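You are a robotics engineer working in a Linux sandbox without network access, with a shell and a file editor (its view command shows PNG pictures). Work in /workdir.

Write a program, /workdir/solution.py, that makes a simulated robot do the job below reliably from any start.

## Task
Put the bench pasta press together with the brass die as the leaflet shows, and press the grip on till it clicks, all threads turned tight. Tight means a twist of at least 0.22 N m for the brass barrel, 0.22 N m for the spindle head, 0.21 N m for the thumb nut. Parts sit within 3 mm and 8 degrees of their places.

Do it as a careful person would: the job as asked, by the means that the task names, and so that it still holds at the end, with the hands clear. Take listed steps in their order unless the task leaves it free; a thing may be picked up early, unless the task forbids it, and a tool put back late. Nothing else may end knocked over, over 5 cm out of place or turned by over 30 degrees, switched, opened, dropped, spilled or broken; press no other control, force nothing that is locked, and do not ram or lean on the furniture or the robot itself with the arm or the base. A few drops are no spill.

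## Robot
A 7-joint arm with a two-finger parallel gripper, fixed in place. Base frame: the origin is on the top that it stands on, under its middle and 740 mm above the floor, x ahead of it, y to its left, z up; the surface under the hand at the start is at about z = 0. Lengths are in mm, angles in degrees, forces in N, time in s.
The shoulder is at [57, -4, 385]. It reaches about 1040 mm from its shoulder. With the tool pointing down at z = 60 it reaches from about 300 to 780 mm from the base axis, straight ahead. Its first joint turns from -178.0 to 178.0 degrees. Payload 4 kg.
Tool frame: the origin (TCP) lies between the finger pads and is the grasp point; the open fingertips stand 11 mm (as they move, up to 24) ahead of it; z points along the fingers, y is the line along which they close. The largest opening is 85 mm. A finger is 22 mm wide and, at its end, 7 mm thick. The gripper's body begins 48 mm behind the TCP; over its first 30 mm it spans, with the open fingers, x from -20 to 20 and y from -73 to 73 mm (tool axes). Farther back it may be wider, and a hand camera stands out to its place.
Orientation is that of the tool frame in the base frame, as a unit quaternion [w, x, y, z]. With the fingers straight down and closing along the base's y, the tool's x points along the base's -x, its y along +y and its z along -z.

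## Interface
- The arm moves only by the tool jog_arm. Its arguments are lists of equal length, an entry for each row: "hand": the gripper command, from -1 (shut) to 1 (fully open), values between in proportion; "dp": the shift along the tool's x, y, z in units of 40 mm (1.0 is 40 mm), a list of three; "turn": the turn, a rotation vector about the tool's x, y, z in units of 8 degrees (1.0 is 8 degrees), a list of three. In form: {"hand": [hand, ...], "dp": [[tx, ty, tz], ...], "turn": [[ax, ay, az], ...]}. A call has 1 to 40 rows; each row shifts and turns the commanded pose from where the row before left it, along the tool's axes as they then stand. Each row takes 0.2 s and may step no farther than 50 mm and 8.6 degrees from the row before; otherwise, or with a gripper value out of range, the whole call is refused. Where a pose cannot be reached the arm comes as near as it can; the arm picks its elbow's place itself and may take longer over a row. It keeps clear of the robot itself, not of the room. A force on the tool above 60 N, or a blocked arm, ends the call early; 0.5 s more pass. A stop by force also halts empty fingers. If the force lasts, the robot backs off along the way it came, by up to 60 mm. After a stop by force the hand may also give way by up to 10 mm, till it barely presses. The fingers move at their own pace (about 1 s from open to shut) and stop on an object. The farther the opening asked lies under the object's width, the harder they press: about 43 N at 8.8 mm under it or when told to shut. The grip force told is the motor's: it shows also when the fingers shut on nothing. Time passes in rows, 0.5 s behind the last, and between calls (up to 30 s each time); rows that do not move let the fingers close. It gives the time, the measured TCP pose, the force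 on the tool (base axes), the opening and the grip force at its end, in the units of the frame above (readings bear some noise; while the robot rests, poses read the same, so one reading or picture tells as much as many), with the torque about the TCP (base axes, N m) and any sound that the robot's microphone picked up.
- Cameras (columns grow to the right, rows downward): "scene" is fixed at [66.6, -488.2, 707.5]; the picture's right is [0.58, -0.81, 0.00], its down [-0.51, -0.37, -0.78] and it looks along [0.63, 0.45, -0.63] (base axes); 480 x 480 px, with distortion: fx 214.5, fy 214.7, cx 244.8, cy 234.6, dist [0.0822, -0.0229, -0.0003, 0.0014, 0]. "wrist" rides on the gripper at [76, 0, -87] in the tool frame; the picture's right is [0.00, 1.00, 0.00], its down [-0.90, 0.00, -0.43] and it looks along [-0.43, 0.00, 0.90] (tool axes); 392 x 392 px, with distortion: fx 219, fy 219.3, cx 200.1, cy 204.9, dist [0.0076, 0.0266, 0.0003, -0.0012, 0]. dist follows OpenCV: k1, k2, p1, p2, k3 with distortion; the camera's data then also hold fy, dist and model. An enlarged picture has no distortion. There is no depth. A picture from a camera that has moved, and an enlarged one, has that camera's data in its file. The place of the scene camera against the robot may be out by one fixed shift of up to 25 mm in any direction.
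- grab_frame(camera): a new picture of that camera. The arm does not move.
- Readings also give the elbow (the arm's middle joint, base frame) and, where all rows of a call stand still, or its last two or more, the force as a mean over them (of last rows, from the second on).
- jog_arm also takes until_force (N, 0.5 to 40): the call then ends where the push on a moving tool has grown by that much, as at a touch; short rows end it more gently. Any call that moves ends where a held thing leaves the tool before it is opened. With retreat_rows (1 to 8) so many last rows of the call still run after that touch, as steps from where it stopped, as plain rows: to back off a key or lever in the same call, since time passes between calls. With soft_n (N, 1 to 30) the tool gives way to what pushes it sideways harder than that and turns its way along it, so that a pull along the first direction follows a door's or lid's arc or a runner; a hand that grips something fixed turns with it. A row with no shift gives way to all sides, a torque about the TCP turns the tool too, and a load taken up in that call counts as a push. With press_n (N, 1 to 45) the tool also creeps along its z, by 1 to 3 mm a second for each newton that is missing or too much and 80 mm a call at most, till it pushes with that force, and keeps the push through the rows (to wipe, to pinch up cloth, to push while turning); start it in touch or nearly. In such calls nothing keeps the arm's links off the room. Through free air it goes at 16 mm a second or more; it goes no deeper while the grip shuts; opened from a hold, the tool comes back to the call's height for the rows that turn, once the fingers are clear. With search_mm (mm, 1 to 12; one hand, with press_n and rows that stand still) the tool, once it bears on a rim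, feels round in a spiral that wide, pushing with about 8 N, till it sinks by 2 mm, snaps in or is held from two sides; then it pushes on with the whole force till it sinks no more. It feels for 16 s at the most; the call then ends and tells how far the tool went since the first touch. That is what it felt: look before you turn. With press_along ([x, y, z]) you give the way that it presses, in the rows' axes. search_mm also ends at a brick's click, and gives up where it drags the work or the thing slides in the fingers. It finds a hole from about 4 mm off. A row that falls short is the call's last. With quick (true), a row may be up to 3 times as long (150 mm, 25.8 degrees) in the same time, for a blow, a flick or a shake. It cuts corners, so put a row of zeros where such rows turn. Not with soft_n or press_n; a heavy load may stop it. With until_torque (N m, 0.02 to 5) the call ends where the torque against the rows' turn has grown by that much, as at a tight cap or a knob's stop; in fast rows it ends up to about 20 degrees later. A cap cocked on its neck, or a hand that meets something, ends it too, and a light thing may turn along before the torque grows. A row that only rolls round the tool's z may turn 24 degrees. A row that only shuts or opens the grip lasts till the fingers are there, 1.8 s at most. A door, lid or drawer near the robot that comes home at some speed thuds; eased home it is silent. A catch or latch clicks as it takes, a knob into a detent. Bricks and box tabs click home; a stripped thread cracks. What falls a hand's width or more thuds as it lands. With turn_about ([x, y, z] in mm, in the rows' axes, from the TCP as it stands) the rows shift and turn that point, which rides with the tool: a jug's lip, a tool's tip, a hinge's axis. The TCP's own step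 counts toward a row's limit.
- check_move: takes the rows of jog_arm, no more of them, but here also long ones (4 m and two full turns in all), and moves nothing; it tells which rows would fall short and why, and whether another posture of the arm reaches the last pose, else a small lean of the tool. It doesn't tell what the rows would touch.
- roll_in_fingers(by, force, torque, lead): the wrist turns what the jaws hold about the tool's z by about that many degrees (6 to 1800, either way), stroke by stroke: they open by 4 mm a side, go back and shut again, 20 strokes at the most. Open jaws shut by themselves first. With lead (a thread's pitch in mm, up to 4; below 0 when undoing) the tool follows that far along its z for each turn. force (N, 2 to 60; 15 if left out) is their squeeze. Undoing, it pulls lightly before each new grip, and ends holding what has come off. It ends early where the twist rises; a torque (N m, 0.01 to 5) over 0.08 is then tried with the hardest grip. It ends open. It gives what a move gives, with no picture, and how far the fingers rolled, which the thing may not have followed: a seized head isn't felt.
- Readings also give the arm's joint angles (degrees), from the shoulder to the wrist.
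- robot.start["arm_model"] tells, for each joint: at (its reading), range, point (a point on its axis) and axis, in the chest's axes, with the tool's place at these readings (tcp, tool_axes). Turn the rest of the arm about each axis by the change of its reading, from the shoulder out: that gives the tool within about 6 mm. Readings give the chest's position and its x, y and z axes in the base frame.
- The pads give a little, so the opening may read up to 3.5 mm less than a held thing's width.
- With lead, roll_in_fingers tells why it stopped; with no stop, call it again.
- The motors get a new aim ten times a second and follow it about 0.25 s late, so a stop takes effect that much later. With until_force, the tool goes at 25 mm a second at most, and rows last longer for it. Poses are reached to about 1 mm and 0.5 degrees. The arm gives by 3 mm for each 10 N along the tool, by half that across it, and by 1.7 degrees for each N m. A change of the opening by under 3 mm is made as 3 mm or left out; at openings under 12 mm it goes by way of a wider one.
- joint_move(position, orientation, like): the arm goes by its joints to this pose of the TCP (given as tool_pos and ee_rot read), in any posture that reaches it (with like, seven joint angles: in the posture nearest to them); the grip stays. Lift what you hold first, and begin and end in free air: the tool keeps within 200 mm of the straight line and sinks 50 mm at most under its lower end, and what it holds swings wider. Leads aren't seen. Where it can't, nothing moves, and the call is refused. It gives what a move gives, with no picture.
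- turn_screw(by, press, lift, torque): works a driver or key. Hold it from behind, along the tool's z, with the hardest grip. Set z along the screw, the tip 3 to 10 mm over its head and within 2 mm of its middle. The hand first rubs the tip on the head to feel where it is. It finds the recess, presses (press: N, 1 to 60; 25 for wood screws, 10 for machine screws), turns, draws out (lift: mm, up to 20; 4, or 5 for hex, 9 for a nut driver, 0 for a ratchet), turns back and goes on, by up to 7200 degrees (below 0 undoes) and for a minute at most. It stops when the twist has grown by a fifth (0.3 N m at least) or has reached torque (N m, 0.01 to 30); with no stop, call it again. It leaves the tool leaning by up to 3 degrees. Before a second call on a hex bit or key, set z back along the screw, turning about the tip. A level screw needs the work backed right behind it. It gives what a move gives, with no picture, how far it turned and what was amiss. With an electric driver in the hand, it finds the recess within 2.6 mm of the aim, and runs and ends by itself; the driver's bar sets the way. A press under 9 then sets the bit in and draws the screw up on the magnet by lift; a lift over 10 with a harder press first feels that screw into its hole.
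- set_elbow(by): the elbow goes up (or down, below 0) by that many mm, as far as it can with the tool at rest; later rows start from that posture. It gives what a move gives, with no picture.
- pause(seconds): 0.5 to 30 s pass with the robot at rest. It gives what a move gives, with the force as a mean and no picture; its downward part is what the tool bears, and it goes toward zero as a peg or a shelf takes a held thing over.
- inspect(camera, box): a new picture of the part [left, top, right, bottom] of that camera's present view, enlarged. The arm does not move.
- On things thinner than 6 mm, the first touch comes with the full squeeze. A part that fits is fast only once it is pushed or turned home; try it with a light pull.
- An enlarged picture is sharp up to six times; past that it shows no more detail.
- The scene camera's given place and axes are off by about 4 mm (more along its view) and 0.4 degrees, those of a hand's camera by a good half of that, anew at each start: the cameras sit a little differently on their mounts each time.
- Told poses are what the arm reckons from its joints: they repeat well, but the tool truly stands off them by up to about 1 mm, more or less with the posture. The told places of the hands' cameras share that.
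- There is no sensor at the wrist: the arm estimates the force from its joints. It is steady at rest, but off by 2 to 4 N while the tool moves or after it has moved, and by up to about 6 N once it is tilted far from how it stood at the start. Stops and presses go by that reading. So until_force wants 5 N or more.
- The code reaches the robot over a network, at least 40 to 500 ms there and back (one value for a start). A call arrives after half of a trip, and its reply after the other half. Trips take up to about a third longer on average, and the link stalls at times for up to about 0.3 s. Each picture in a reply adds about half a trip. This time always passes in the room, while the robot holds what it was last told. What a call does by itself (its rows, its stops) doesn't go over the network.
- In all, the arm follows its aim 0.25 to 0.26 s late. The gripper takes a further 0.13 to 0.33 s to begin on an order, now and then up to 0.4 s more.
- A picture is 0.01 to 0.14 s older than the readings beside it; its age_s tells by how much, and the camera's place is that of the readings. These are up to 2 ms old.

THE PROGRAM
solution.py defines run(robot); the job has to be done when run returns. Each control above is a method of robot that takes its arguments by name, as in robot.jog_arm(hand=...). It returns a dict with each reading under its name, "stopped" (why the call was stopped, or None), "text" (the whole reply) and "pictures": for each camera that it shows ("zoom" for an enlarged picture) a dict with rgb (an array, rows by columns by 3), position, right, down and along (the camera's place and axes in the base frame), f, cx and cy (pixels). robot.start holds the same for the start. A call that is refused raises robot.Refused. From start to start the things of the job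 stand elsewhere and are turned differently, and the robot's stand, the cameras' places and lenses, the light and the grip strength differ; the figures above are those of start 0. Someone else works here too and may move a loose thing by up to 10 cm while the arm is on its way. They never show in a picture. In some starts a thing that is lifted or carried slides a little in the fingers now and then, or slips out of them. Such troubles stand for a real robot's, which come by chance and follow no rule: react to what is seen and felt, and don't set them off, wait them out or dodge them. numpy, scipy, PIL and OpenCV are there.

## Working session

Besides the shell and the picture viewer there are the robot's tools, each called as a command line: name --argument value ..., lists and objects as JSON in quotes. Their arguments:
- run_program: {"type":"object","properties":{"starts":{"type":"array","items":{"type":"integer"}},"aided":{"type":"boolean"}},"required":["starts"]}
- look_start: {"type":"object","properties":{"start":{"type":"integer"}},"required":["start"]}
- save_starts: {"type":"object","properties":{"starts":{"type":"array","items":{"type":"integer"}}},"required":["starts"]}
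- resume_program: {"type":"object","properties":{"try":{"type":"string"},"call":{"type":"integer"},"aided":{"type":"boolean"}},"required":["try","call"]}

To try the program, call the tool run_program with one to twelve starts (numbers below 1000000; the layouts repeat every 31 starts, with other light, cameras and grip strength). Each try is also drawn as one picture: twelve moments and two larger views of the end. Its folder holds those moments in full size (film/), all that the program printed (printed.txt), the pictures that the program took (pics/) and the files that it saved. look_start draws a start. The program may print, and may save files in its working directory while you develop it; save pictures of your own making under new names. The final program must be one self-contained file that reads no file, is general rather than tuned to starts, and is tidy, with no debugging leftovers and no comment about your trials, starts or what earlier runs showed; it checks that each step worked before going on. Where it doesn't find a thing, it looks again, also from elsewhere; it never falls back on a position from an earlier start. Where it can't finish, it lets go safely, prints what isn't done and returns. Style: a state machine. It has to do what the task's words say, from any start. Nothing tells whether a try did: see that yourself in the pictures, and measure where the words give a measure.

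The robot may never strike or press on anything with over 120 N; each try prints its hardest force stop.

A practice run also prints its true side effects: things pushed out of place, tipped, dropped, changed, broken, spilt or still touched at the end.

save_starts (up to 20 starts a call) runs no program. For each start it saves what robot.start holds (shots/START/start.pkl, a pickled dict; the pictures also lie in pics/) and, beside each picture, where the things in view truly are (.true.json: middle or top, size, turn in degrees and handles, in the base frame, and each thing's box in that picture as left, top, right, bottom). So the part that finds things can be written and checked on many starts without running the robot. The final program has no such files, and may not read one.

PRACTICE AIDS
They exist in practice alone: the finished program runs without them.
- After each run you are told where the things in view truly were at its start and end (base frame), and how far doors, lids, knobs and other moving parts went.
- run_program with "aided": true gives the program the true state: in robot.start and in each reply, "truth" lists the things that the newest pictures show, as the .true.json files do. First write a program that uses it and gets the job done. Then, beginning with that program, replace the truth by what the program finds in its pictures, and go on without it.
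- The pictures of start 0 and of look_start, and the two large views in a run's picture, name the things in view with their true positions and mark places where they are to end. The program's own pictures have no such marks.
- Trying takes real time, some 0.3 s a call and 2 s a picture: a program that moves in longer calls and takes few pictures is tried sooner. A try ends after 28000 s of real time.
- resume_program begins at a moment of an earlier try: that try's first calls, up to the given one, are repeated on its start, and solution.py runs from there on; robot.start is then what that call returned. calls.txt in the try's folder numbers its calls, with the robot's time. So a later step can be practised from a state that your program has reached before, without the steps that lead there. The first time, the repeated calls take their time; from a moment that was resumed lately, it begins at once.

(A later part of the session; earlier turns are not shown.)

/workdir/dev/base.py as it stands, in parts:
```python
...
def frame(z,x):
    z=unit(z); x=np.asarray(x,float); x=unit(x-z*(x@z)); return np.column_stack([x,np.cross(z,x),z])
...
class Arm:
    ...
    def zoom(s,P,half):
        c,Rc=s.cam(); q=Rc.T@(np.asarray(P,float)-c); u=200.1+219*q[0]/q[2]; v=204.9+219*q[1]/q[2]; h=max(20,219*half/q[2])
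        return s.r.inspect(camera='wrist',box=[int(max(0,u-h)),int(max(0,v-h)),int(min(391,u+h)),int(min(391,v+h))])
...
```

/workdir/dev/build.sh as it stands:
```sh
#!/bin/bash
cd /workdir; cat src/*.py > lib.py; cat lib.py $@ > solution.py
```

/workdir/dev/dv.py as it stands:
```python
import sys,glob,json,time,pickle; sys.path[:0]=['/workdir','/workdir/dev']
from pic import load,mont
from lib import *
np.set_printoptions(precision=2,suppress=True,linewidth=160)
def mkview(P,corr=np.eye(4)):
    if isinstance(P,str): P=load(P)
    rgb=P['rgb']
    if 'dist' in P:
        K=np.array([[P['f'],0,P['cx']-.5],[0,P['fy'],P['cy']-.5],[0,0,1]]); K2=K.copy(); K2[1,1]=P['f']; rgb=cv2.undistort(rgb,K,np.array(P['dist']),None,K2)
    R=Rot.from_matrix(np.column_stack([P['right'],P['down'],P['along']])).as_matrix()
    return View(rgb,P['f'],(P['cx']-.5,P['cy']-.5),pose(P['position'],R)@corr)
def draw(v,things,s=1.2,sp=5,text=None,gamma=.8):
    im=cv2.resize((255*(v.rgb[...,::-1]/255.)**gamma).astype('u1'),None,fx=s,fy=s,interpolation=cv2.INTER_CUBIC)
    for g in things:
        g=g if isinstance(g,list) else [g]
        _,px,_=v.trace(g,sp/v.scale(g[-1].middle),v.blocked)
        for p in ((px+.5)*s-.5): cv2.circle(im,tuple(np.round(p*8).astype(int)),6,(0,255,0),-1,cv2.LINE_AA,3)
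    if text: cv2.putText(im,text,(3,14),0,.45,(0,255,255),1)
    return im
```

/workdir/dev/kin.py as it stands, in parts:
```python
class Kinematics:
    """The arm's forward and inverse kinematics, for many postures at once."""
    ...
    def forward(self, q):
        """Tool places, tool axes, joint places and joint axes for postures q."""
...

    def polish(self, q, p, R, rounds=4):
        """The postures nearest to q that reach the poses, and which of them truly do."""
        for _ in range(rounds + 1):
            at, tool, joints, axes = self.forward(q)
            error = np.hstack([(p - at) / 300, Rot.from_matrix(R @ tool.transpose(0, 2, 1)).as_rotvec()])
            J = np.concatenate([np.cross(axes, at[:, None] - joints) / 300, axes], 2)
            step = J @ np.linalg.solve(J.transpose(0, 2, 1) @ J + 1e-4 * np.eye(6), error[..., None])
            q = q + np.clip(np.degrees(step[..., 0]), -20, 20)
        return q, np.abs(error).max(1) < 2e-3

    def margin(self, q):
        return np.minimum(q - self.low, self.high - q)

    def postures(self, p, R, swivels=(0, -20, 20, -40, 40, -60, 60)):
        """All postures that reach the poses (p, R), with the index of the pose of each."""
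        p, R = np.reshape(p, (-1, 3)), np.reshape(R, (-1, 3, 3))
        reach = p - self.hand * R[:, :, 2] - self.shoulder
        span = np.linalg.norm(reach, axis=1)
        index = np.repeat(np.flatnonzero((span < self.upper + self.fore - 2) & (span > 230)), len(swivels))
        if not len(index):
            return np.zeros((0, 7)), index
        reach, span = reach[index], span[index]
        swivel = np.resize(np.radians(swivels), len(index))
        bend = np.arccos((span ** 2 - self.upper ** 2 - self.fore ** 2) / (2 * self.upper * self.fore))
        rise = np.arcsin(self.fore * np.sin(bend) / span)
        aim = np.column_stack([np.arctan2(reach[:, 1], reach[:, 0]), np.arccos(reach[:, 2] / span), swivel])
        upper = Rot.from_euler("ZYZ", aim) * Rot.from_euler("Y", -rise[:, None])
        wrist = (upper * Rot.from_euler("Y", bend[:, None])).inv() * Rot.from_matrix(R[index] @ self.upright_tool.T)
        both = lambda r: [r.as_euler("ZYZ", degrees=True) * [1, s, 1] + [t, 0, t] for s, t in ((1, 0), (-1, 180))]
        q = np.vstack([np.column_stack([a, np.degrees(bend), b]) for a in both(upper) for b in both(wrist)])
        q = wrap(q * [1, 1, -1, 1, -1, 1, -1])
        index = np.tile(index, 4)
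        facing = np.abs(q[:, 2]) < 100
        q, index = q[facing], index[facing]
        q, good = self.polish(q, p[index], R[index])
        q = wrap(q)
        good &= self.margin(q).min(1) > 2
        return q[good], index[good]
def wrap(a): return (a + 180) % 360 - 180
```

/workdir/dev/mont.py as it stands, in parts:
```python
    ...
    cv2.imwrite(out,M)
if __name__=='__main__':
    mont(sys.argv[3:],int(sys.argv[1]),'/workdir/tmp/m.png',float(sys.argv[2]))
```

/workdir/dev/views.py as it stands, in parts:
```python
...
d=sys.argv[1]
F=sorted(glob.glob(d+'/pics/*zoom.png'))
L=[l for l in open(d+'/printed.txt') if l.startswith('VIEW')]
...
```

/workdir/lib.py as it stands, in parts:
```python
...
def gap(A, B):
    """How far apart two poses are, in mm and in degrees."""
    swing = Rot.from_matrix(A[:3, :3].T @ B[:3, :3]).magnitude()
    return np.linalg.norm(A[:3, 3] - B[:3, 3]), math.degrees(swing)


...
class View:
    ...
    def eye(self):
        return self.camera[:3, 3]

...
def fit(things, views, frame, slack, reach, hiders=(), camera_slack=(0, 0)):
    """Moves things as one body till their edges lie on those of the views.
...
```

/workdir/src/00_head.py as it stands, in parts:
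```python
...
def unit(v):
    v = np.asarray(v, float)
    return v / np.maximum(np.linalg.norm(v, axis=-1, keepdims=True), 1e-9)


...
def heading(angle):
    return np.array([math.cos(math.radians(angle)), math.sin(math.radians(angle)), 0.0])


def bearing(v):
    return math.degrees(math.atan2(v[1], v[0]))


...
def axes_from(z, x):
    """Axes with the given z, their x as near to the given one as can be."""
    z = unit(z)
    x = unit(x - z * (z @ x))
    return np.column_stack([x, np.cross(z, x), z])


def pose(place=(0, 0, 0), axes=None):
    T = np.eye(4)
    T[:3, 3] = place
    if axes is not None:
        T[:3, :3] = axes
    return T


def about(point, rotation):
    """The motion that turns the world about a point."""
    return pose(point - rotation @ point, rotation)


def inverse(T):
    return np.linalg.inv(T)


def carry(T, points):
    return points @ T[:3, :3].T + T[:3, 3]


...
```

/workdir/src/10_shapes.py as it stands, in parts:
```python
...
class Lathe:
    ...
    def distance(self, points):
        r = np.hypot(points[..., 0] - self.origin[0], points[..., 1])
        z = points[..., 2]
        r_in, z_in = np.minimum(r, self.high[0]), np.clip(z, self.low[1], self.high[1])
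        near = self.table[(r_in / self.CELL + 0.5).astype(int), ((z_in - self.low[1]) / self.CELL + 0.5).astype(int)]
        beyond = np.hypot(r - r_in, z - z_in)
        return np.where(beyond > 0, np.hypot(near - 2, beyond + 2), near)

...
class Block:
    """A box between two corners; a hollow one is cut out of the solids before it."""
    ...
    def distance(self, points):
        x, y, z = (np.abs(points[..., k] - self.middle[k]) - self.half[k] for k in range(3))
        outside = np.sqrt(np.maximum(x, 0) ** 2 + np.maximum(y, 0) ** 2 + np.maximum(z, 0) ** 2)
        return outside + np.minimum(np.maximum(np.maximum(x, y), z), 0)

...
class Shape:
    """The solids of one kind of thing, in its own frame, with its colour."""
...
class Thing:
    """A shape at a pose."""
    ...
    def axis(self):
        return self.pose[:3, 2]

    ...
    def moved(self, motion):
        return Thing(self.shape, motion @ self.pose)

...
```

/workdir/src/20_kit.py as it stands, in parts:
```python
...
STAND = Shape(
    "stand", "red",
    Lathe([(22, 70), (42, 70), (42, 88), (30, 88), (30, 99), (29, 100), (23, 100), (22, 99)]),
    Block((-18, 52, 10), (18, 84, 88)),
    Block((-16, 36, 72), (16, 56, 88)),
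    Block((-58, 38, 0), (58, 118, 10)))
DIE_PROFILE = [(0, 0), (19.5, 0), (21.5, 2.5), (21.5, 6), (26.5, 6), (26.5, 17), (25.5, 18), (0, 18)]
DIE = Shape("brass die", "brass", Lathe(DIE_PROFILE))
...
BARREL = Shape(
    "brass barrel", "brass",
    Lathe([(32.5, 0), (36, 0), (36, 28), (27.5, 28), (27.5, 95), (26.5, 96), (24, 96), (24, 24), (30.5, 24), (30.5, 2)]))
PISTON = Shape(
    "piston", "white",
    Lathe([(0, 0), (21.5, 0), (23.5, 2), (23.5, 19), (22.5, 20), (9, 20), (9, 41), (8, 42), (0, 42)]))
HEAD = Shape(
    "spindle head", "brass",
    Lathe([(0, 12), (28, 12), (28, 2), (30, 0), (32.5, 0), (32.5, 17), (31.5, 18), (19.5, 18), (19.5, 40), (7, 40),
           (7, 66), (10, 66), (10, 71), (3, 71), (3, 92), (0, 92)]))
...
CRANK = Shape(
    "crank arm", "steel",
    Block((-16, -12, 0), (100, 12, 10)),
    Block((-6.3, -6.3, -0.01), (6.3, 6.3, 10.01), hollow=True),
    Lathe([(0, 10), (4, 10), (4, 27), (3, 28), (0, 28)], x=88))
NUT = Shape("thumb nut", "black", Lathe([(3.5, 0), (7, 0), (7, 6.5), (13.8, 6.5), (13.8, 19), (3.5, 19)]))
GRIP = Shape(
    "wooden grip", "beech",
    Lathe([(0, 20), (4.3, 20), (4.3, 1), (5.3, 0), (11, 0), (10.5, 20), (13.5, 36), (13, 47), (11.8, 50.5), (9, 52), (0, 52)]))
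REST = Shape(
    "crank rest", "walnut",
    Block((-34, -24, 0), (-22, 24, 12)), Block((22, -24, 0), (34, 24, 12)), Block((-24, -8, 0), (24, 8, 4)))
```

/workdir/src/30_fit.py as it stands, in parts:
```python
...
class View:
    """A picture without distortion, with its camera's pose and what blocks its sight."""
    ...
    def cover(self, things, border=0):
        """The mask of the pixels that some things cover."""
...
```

View /workdir/tmp/m.png

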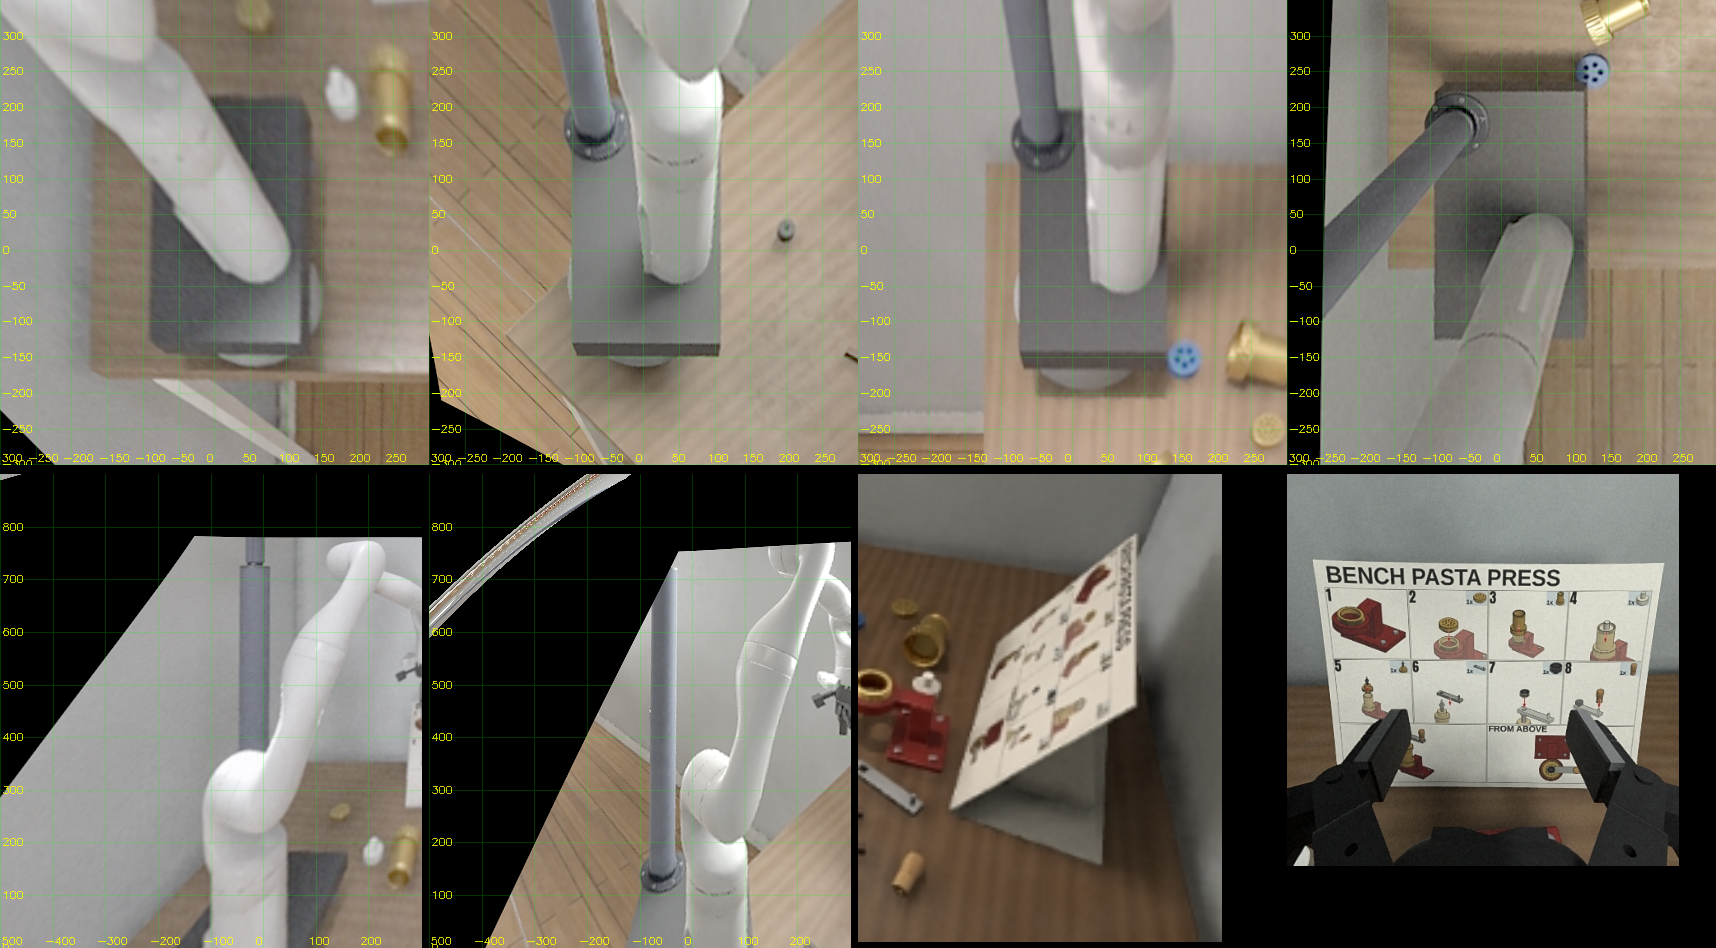

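```bash
cd /workdir; python3 - <<'EOF'
s=open('src/20_kit.py').read()
s=s.replace("""    Block((-18, 52, 10), (18, 84, 88)),
    Block((-16, 36, 72), (16, 56, 88)),
    Block((-58, 38, 0), (58, 118, 10)))""","""    Block((-18, 64, 10), (18, 96, 86)),
    Block((-16, 36, 70), (16, 68, 86)),
    Block((-58, 40, 0), (58, 124, 10)))""")
s=s.replace("(19.5, 18), (19.5, 40), (7, 40)","(19.5, 18), (19.5, 38), (7, 38)")
s=s.rstrip()+'''
LEAFLET = Shape("leaflet", "white", Block((-210, 0, 0), (210, 2, 327)))
LEAFLET_LEAN = 36
ROBOT_MOUNT = Shape(
    "robot's mount", "black",
    Block((-112, -135, 0), (112, 210, 102)), Block((-100, 130, 0), (-30, 200, 1100)), Block((10, -50, 0), (110, 50, 330)))


'''
open('src/20_kit.py','w').write(s)
k=open('dev/kin.py').read().split('def wrap')[0]
open('src/40_kin.py','w').write('# ---------------------------------------------------------------- the arm as a model\n\n'+k+'\n\n')
EOF
cat > src/45_space.py <<'EOF'
WIDEST = 85.0
PAD_LENGTH = 37.5
PAD_WIDTH = 22.0


def fingertip(opening):
    """How far the fingertips stand ahead of the TCP at an opening."""
    return math.sqrt(57.15 ** 2 - (opening / 2 - 5.1) ** 2) - 32.8


def hand_balls(opening):
    """Balls (x, y, z, radius) that fill out the hand and its cameras, in the tool frame."""
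    y, tip = opening / 2, fingertip(opening)
    elbow = (57 + opening / 14, -64 - opening / 3.5)
    fourfold = [((x, y + 3.5, tip - 3), (x, y + 3.5, tip - 34), 3.5) for x in (2.7, 8)] + [
        ((2, y + 8, tip - 11), (2, y + 8, tip - 40), 6),
        ((9, y + 7.6, tip - 43), (9, y + 25, tip - 49), 7),
        ((8, y + 25, tip - 49), (8, *elbow), 7.5),
        ((13, y + 6, tip - 55), (13, 12.7, -80), 7.5),
        ((6, 10, -62), (6, 28, -84), 15)]
    rods = [(np.multiply(a, m), np.multiply(b, m), r) for a, b, r in fourfold
            for m in ((1, 1, 1), (1, -1, 1), (-1, 1, 1), (-1, -1, 1))]
    rods += [((0, 0, -128), (0, 0, -240), 41), ((0, 0, -250), (0, 0, -310), 50),
             ((-25, 0, -112), (25, 0, -112), 16), ((-42, -7, -95), (-42, 7, -95), 16), ((-42, 0, -110), (-42, 0, -112), 19),
             ((78, -10, -99), (78, 10, -99), 21), ((50, 0, -115), (52, 0, -115), 14), ((58, -32, -152), (58, 32, -152), 21)]
    return np.vstack([np.column_stack([np.linspace(a, b, n), np.full(n, r)]) for a, b, r in rods
                      for n in [math.ceil(math.dist(a, b) / max(1.1 * r, 8)) + 1]])


def fingers(tool, opening):
    """The hand as it stands in its own camera's way."""
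    y, tip = opening / 2, fingertip(opening)
    blocks = [Block((-17, -40, -100), (17, 40, -47))]
    for side in (-1, 1):
        blocks += [Block((-11, side * y, tip - PAD_LENGTH), (11, side * (y + 7), tip)),
                   Block((-8, side * y, tip - 45), (8, side * (y + 14), tip - 6)),
                   Block((-15, side * y, -90), (15, side * (y + 32), tip - 37)),
                   Block((-20, side * max(y - 16, 0), -90), (20, side * (y + 40), tip - 50))]
    return Thing(Shape("fingers", "black", *blocks), tool)


def clearance(centres, radii, things, within=30.0):
    """For each set of balls, the least room to some things, counted up to `within`."""
    room = np.full(len(centres), within)
    for thing in things:
        room = np.minimum(room, (thing.distance(centres, within + radii) - radii).min(1))
    return room


def place_balls(tools, balls):
    return balls[:, :3] @ tools[:, :3, :3].transpose(0, 2, 1) + tools[:, None, :3, 3]


def hand_room(tools, opening, things):
    """For each tool pose, the hand's least room to some things and to the table."""
    balls = hand_balls(opening)
    centres = place_balls(np.reshape(tools, (-1, 4, 4)), balls)
    leeway = np.where(balls[:, 3] < 6.5, 3.0, 0.0)
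    return np.minimum(clearance(centres, balls[:, 3], things), (centres[..., 2] - balls[:, 3] + leeway).min(1))


class Router:
    """Finds ways through joint space that keep the arm and what it holds off the things about."""

    ROOM = 25.0

    def __init__(self, model, things, opening, held=None):
        self.model, self.things = model, things
        self.balls = hand_balls(opening)
        if held is not None:
            skin = carry(held.pose, held.shape.corners[::3])
            self.balls = np.vstack([self.balls, np.column_stack([skin, np.full(len(skin), 3.0)])])

    def arm_room(self, q):
        """The least room round the forearm and the elbow."""
        joints = self.model.forward(q)[2]
        chain = [joints[:, a] + s * (joints[:, b] - joints[:, a])
                 for a, b, shares in ((1, 3, (0.5, 0.75)), (3, 5, np.linspace(0, 1, 7))) for s in shares]
        centres = np.stack(chain, 1)
        return np.minimum(clearance(centres, 55.0, self.things), centres[..., 2].min(1) - 55)

    def room(self, q):
        centres = place_balls(self.model.tools(q), self.balls)
        radii = self.balls[:, 3]
        joints = self.model.forward(q)[2]
        link = joints[:, 3, None] - joints[:, 1, None]
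        offset = centres - joints[:, 1, None]
        share = np.clip((offset * link).sum(2) / (link ** 2).sum(2), 0, 1)
        to_self = np.linalg.norm(offset - share[..., None] * link, axis=2) - 55
        return np.min([clearance(centres, radii, self.things), self.arm_room(q),
                       (np.minimum(centres[..., 2], to_self) - radii).min(1)], axis=0)

    def clear(self, a, b):
        """Whether the straight way from a to b is free; next to its ends it may be as tight as they are."""
        q = np.linspace(a, b, int(np.abs(b - a).max() / 2) + 3)
        room = self.room(q)
        way = np.append(0, np.cumsum(np.linalg.norm(np.diff(self.model.forward(q)[0], axis=0), axis=1)))
        need = np.minimum(np.minimum(room[0] + 0.1 * way, room[-1] + 0.1 * (way[-1] - way)) - 2, self.ROOM)
        return bool(np.all(room >= need))

    def raised(self, q, by):
        """A posture near q with the hand higher and, if need be, nearer to the base."""
        p, R = self.model.forward(q[None])[:2]
        for inward in (0, 0.4, 0.8):
            up, good = self.model.polish(q[None], p + by * (Z - inward * unit(p * [1, 1, 0])), R, 8)
            if good[0] and self.model.margin(up).min() > 1:
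                return up[0]
        return None

    def route(self, a, b):
        """The postures to pass on the way from a to b, or None."""
        if self.clear(a, b):
            return [b]
        outs, ins = [a], [b]
        for by in (50, 110, 190, 280):
            for ends, others in ((outs, ins), (ins, outs)):
                up = self.raised(ends[0], by)
                if up is None or not self.clear(ends[0], up):
                    continue
                ends.append(up)
                for other in others:
                    if self.clear(up, other):
                        vias = [up, other] if ends is outs else [other, up]
                        return [q for q in vias if q is not a and q is not b] + [b]
        for shoulder, elbow in ((10, 75), (0, 50)):
            high = [np.array([q[0], shoulder, 0, elbow, *q[4:]]) for q in (outs[-1], ins[-1])]
            stops = [outs[-1], *high, ins[-1]]
            if all(self.clear(p, q) for p, q in zip(stops, stops[1:])):
                return [q for q in stops if q is not a and q is not b] + [b]
        return None


EOF
python3 - <<'EOF'
s=open('/workdir/src/40_kin.py').read()
s=s.replace('''    def polish(''','''    def tools(self, q):
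        T = np.tile(np.eye(4), (len(q), 1, 1))
        T[:, :3, 3], T[:, :3, :3] = self.forward(q)[:2]
        return T

    def polish(''')
s=s.replace('''    def postures(self, p, R, swivels=(0, -20, 20, -40, 40, -60, 60)):
        """All postures that reach the poses (p, R), with the index of the pose of each."""
        p, R = np.reshape(p, (-1, 3)), np.reshape(R, (-1, 3, 3))
''','''    def strain(self, q):
        """How awkward postures are: joints near their ends, the elbow far out, the wrist or the arm straight."""
        tight = np.maximum(1 - self.margin(q) / 22, 0)
        return (3 * (tight ** 2).sum(1) + (q[:, 2] / 90) ** 2 + (q[:, 1] < 0)
                + np.maximum(1 - np.abs(q[:, 5]) / 20, 0) + np.maximum(1 - q[:, 3] / 35, 0))

    def postures(self, tools, swivels=(0, -18, 18, -36, 36)):
        """All postures that reach the tool poses, with the index of the pose of each."""
        tools = np.reshape(tools, (-1, 4, 4))
        p, R = tools[:, :3, 3], tools[:, :3, :3]
''')
open('/workdir/src/40_kin.py','w').write(s)
EOF
cat > src/50_arm.py <<'EOF'
# ---------------------------------------------------------------- the arm itself

class Setback(Exception):
    """A step did not go as planned."""


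class Arm:
    """Moves the robot, and takes pictures with the hand's camera."""

    ROW_TIME = 0.2

    def __init__(self, robot):
        self.robot = robot
        self.reading = robot.start
        self.model = Kinematics(robot.start)
        self.asked_opening = WIDEST
        self.lens = robot.start["pictures"]["wrist"]
        self.told_mount = inverse(self.tool) @ self.camera_of(self.lens)
        self.mount_error = np.eye(4)

    @staticmethod
    def camera_of(picture):
        axes = np.column_stack([picture["right"], picture["down"], picture["along"]])
        return pose(picture["position"], Rot.from_matrix(axes).as_matrix())

    @property
    def tool(self):
        w, x, y, z = self.reading["ee_rot"]
        return pose(self.reading["tool_pos"], Rot.from_quat([x, y, z, w]).as_matrix())

    @property
    def joints(self):
        return np.array(self.reading["joint angles"])

    @property
    def opening(self):
        return self.reading["opening"]

    @property
    def force(self):
        return np.array(self.reading["wrist_force"])

    @property
    def mount(self):
        """The camera's pose in the tool frame."""
        return self.told_mount @ self.mount_error

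    def call(self, control, **arguments):
        """Runs one of the robot's controls; gives the reason why it was stopped, if it was."""
        try:
            self.reading = getattr(self.robot, control)(**arguments)
        except self.robot.Refused as refusal:
            raise Setback(f"{control} was refused: {refusal}") from refusal
        return self.reading["stopped"]

    def jog(self, steps, **options):
        """Runs rows, each given as a shift in mm and a rotation vector in degrees along the tool's axes."""
        steps = np.reshape(steps, (-1, 6))
        hand = float(np.clip(2 * self.asked_opening / WIDEST - 1, -1, 1))
        for first in range(0, len(steps), 40):
            rows = steps[first:first + 40]
            stopped = self.call("jog_arm", hand=[hand] * len(rows), dp=(rows[:, :3] / 40).tolist(),
                                turn=(rows[:, 3:] / 8).tolist(), **options)
            if stopped:
                return stopped
        return None

    def glide(self, goal, speed=100.0, **options):
        """Goes to a tool pose in a straight line."""
        change = inverse(self.tool) @ goal
        swing = Rot.from_matrix(change[:3, :3]).as_rotvec(degrees=True)
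        far, wide = gap(self.tool, goal)
        count = max(1, math.ceil(far / (speed * self.ROW_TIME)), math.ceil(wide / 6))
        steps = [np.append(change[:3, 3] @ Rot.from_rotvec(swing * k / count, degrees=True).as_matrix(), swing) / count
                 for k in range(count)]
        return self.jog(steps, **options)

    def settle(self, goal, within=0.25):
        """Corrects what is left between the tool and a pose in free air."""
        for _ in range(4):
            far, wide = gap(self.tool, goal)
            if far < within and wide < 0.3:
                return
            self.glide(goal)

    def set_opening(self, opening):
        self.asked_opening = float(np.clip(opening, 0, WIDEST))
        self.jog(np.zeros((3, 6)))

    def swing(self, goal, q):
        """Goes by the joints to a tool pose, in the posture q."""
        x, y, z, w = Rot.from_matrix(goal[:3, :3]).as_quat().tolist()
        stopped = self.call("joint_move", position=goal[:3, 3].tolist(), orientation=[w, x, y, z], like=q.tolist())
        if stopped:
            raise Setback(f"the arm was stopped on its way: {stopped}")

    def follow(self, stops):
        """Passes through postures, in legs short enough for the tool to keep near a straight line."""
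        start = self.joints
        for stop in stops:
            for legs in range(1, 9):
                path = self.model.forward(np.linspace(start, stop, 8 * legs + 1))[0]
                pieces = [path[8 * k:8 * k + 9] for k in range(legs)]
                if all(np.linalg.norm(p - np.linspace(p[0], p[-1], 9), axis=1).max() < 120
                       and p[:, 2].min() > min(p[0, 2], p[-1, 2]) - 25 for p in pieces):
                    break
            for q in np.linspace(start, stop, legs + 1)[1:]:
                self.swing(self.model.tools(q[None])[0], q)
            start = stop

    def picture(self, point=None, radius=None):
        """A view from the hand's camera: all that it sees, or enlarged round a point."""
        size = np.array(self.lens["rgb"].shape[1::-1])
        middle, half = size / 2, size.min() / 2 - 1
        if point is not None:
            local = carry(inverse(self.tool @ self.mount), point)
            scale = self.lens["f"] / max(local[2], 30)
            half = np.clip(radius * scale, size.min() / 12, half)
            middle = np.clip([self.lens["cx"], self.lens["cy"]] + scale * local[:2], half, size - 1 - half)
        box = [int(round(v)) for v in (*(middle - half), *(middle + half))]
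        shot = self.robot.inspect(camera="wrist", box=box)["pictures"]["zoom"]
        view = View(shot["rgb"], shot["f"], (shot["cx"] - 0.5, shot["cy"] - 0.5), self.camera_of(shot) @ self.mount_error)
        view.blocked = view.cover([fingers(self.tool, self.opening)], border=round(2 + shot["f"] / 150))
        return view


EOF
cat > dev/t_collect.py <<'EOF'
def run(robot):
    np.set_printoptions(precision=2,suppress=True)
    import time
    a=Arm(robot); T={t['name']:t for t in robot.start['truth']}
    def ax(az,tilt): return axes_from(heading(az)*math.sin(math.radians(tilt))+Z*math.cos(math.radians(tilt)),heading(az+90))
    def at(s,c,R): return Thing(s,pose(np.array(c)-R@s.middle,R))
    I=np.eye(3)
    W=[Thing(STAND,pose([389.4,300.4,0])),at(DIE,[282,270,9],I),at(PISTON,[148,403,21],I),at(NUT,[641,144,9.5],I),at(CRANK,[541,183,14],turn(Z,-12)),at(BARREL,[354,92,33],ax(-157,97)),at(HEAD,[495,321,19],ax(62,111)),at(GRIP,[750,199,13],ax(-35,86)),at(REST,[608,217,6],turn(Z,8)),
       at(LEAFLET,[370,574,133],turn(Z,-4)@turn(X,-36)),Thing(ROBOT_MOUNT,np.eye(4))]
    def go(goals):
        goals=np.array(goals).reshape(-1,4,4); t0=time.time()
        q,i=a.model.postures(goals); r=Router(a.model,W,a.opening)
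        if len(q): q=q[r.room(q)>15]
        if not len(q): return False
        for k in np.argsort(a.model.strain(q)+np.abs(q-a.joints).max(1)/100)[:4]:
            s=r.route(a.joints,q[k])
            if s: 
                t1=time.time()-t0; a.follow(s); print('go',len(s),round(t1,2),a.reading['t'],np.abs(a.joints-q[k]).max().round(1)); return True
        return False
    for h,yaws in ((170,(0,120,240)),(350,(240,60))):
        for yaw in yaws:
            g=pose(W[0].place+Z*h,axes_from(-Z,heading(yaw+170)))
            if go(g):
                for k in range(4):
                    print('  err',(a.tool-g)[:3,3],gap(a.tool,g)[1]); a.glide(g)
                a.picture(W[0].place+Z*95,55 if h<200 else 130); print('VIEW 0',a.tool.round(4).tolist())
    for o in (85,40,10):
        a.set_opening(o); a.picture(a.tool[:3,3],o/2+35); print('VIEW -1',a.tool.round(4).tolist(),a.opening)
    a.set_opening(85)
    for n,t in enumerate(W[:9]):
        got=0; a0=bearing(t.axis) if t.axis[2]<.9 else bearing(t.pose[:3,0])
        for az,el in ((0,90),(0,30),(90,25),(180,30),(270,25),(45,50),(135,50),(225,50),(315,50)):
            d=heading(az+a0)*math.cos(math.radians(el))+Z*math.sin(math.radians(el))
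            goals=[pose(t.middle+d*dist,axes_from(-d,heading(az+a0+90))@turn(Z,roll))@inverse(a.mount) for dist in (170+t.shape.radius*1.5,) for roll in range(0,360,30)]
            if go(goals):
                a.call('pause',seconds=.5); a.picture(t.middle,t.shape.radius*1.1); print('VIEW',n,az,el); got+=1
                if got==5: break
EOF
dev/build.sh dev/t_collect.py
```

```text
(no output)
```

run_program --starts '[1]' --aided true

```text
start 1: the program crashed; ended at 66 s after 46 calls; force stops 0; side effects: none; picture: runs/008_start1/film.png
truly, at the start (base frame, mm): brass die middle [282.0, 270.0, 9.0], turned -134.0 degrees; piston middle [148.0, 403.0, 21.0], turned -80.0 degrees; crank arm middle [541.0, 183.0, 14.0], turned -12.0 degrees; brass barrel middle [354.0, 92.0, 33.0], turned -157.0 degrees; spindle head middle [495.0, 321.0, 19.0], turned 27.0 degrees; thumb nut middle [641.0, 144.0, 10.0], turned -93.0 degrees; wooden grip middle [750.0, 199.0, 13.0], turned 145.0 degrees; leaflet middle [370.0, 574.0, 133.0], turned -4.0 degrees; blue die middle [120.0, 210.0, 9.0], turned 0.0 degrees
truly, at the end (base frame, mm): brass die middle [282.0, 270.0, 9.0], turned -134.0 degrees; piston middle [148.0, 403.0, 21.0], turned -80.0 degrees; crank arm middle [541.0, 183.0, 14.0], turned -12.0 degrees; brass barrel middle [354.0, 92.0, 33.0], turned -157.0 degrees; spindle head middle [495.0, 321.0, 19.0], turned 27.0 degrees; thumb nut middle [641.0, 144.0, 10.0], turned -93.0 degrees; wooden grip middle [750.0, 199.0, 13.0], turned 145.0 degrees; leaflet middle [370.0, 574.0, 133.0], turned -4.0 degrees
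4678706624
  err [-0.1  0.8 -0.2] 0.15055314678706624
  err [ 0.8 -0.5 -0.2] 0.15055314678706624
VIEW 0 [[0.6407, 0.7678, 0.0063, 389.4], [0.7678, -0.6407, 0.0007, 301.0], [0.0046, 0.0044, -1.0, 351.0], [0.0, 0.0, 0.0, 1.0]]
go 1 0.01 43.5 0.5
  err [0.1 0.1 0.3] 0.2620073776707538
  err [ 0.1  0.3 -0.7] 0.3606413454024134
  err [ 0.1 -0.6  0.3] 0.5245603066388812
  err [0.  0.3 0.2] 0.3287102938713548
VIEW 0 [[-0.6421, -0.7667, -0.0008, 389.2], [-0.7667, 0.6421, 0.0018, 300.5], [-0.0008, 0.0018, -1.0, 349.9], [0.0, 0.0, 0.0, 1.0]]
VIEW -1 [[-0.6421, -0.7667, -0.0008, 389.1], [-0.7667, 0.6421, 0.0018, 300.5], [-0.0008, 0.0018, -1.0, 350.0], [0.0, 0.0, 0.0, 1.0]] 85.2
VIEW -1 [[-0.6421, -0.7667, -0.0008, 389.2], [-0.7667, 0.6421, 0.0018, 300.5], [-0.0008, 0.0018, -1.0, 349.9], [0.0, 0.0, 0.0, 1.0]] 40.8
VIEW -1 [[-0.6421, -0.7667, -0.0008, 389.2], [-0.7667, 0.6421, 0.0018, 300.5], [-0.0008, 0.0018, -1.0, 349.8], [0.0, 0.0, 0.0, 1.0]] 9.1
go 1 0.01 56.6 0.6
VIEW 0 0 90
Traceback (most recent call last):
  File "solution.py", line 699, in call
    self.reading = getattr(self.robot, control)(**arguments)
                   ~~~~~~~~~~~~~~~~~~~~~~~~~~~~^^^^^^^^^^^^^
Refused: it found no way there; nothing moved

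The above exception was the direct cause of the following exception:

Traceback (most recent call last):
  File "solution.py", line 809, in run
    if go(goals):
       ~~^^^^^^^
  File "solution.py", line 792, in go
    t1=time.time()-t0; a.follow(s); print('go',len(s),round(t1,2),a.reading['t'],np.abs(a.joints-q[k]).max().round(1)); return True
                       ~~~~~~~~^^^
  File "solution.py", line 756, in follow
    self.swing(self.model.tools(q[None])[0], q)
    ~~~~~~~~~~^^^^^^^^^^^^^^^^^^^^^^^^^^^^^^^^^
  File "solution.py", line 741, in swing
    stopped = self.call("joint_move", position=goal[:3, 3].tolist(), orientation=[w, x, y, z], like=q.tolist())
  File "solution.py", line 701, in call
    raise Setback(f"{control} was refused: {refusal}") from refusal
<run_path>.Setback: joint_move was refused: it found no way there; nothing moved
```

```bash
cd /workdir; d=$(ls -d runs/* | tail -1); echo $d; head -32 $d/printed.txt | cut -c1-100
```

```text
runs/008_start1
go 1 0.01 2.5 3.5
  err [ 0.7 -0.4 -0.5] 0.3349879331748404
  err [-0.8  0.   0.3] 0.3328801318741744
  err [0.7 1.  0.5] 0.2414150816475308
  err [-0.4 -0.7  0. ] 0.3540593398534788
VIEW 0 [[-0.9841, 0.1773, 0.0065, 388.8], [0.1773, 0.9841, 0.0054, 300.4], [-0.0054, 0.0065, -1.0, 1
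go 1 0.01 14.9 0.6
  err [ 0.5  0.  -0.1] 0.23449314060374626
  err [-0.6  0.4 -0.4] 0.3278705016349654
  err [ 0.  -0.8  0.7] 0.4750264371929835
  err [ 0.3  0.2 -0.5] 0.3278705016349654
VIEW 0 [[0.3506, -0.9365, -0.0033, 389.0], [-0.9365, -0.3506, 0.0023, 300.9], [-0.0033, 0.0023, -1.0
go 1 0.01 26.0 0.3
  err [-0.2  0.2 -0.4] 0.15055314678706624
  err [-0.2 -0.1  0.7] 0.15055314678706624
  err [-0.1  0.1 -0.4] 0.15055314678706624
  err [ 0.8 -0.4  0.2] 0.5851331040721898
VIEW 0 [[0.6441, 0.7649, -0.0018, 388.6], [0.7649, -0.6441, -0.0008, 300.7], [-0.0018, -0.0008, -1.0
go 1 0.01 31.3 1.0
  err [-0.3 -0.3  0.1] 0.05455758476109131
  err [-0.2 -0.2  0.1] 0.15055314678706624
  err [-0.1  0.8 -0.2] 0.15055314678706624
  err [ 0.8 -0.5 -0.2] 0.15055314678706624
VIEW 0 [[0.6407, 0.7678, 0.0063, 389.4], [0.7678, -0.6407, 0.0007, 301.0], [0.0046, 0.0044, -1.0, 35
go 1 0.01 43.5 0.5
  err [0.1 0.1 0.3] 0.2620073776707538
  err [ 0.1  0.3 -0.7] 0.3606413454024134
  err [ 0.1 -0.6  0.3] 0.5245603066388812
  err [0.  0.3 0.2] 0.3287102938713548
VIEW 0 [[-0.6421, -0.7667, -0.0008, 389.2], [-0.7667, 0.6421, 0.0018, 300.5], [-0.0008, 0.0018, -1.0
VIEW -1 [[-0.6421, -0.7667, -0.0008, 389.1], [-0.7667, 0.6421, 0.0018, 300.5], [-0.0008, 0.0018, -1.
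VIEW -1 [[-0.6421, -0.7667, -0.0008, 389.2], [-0.7667, 0.6421, 0.0018, 300.5], [-0.0008, 0.0018, -1.
```

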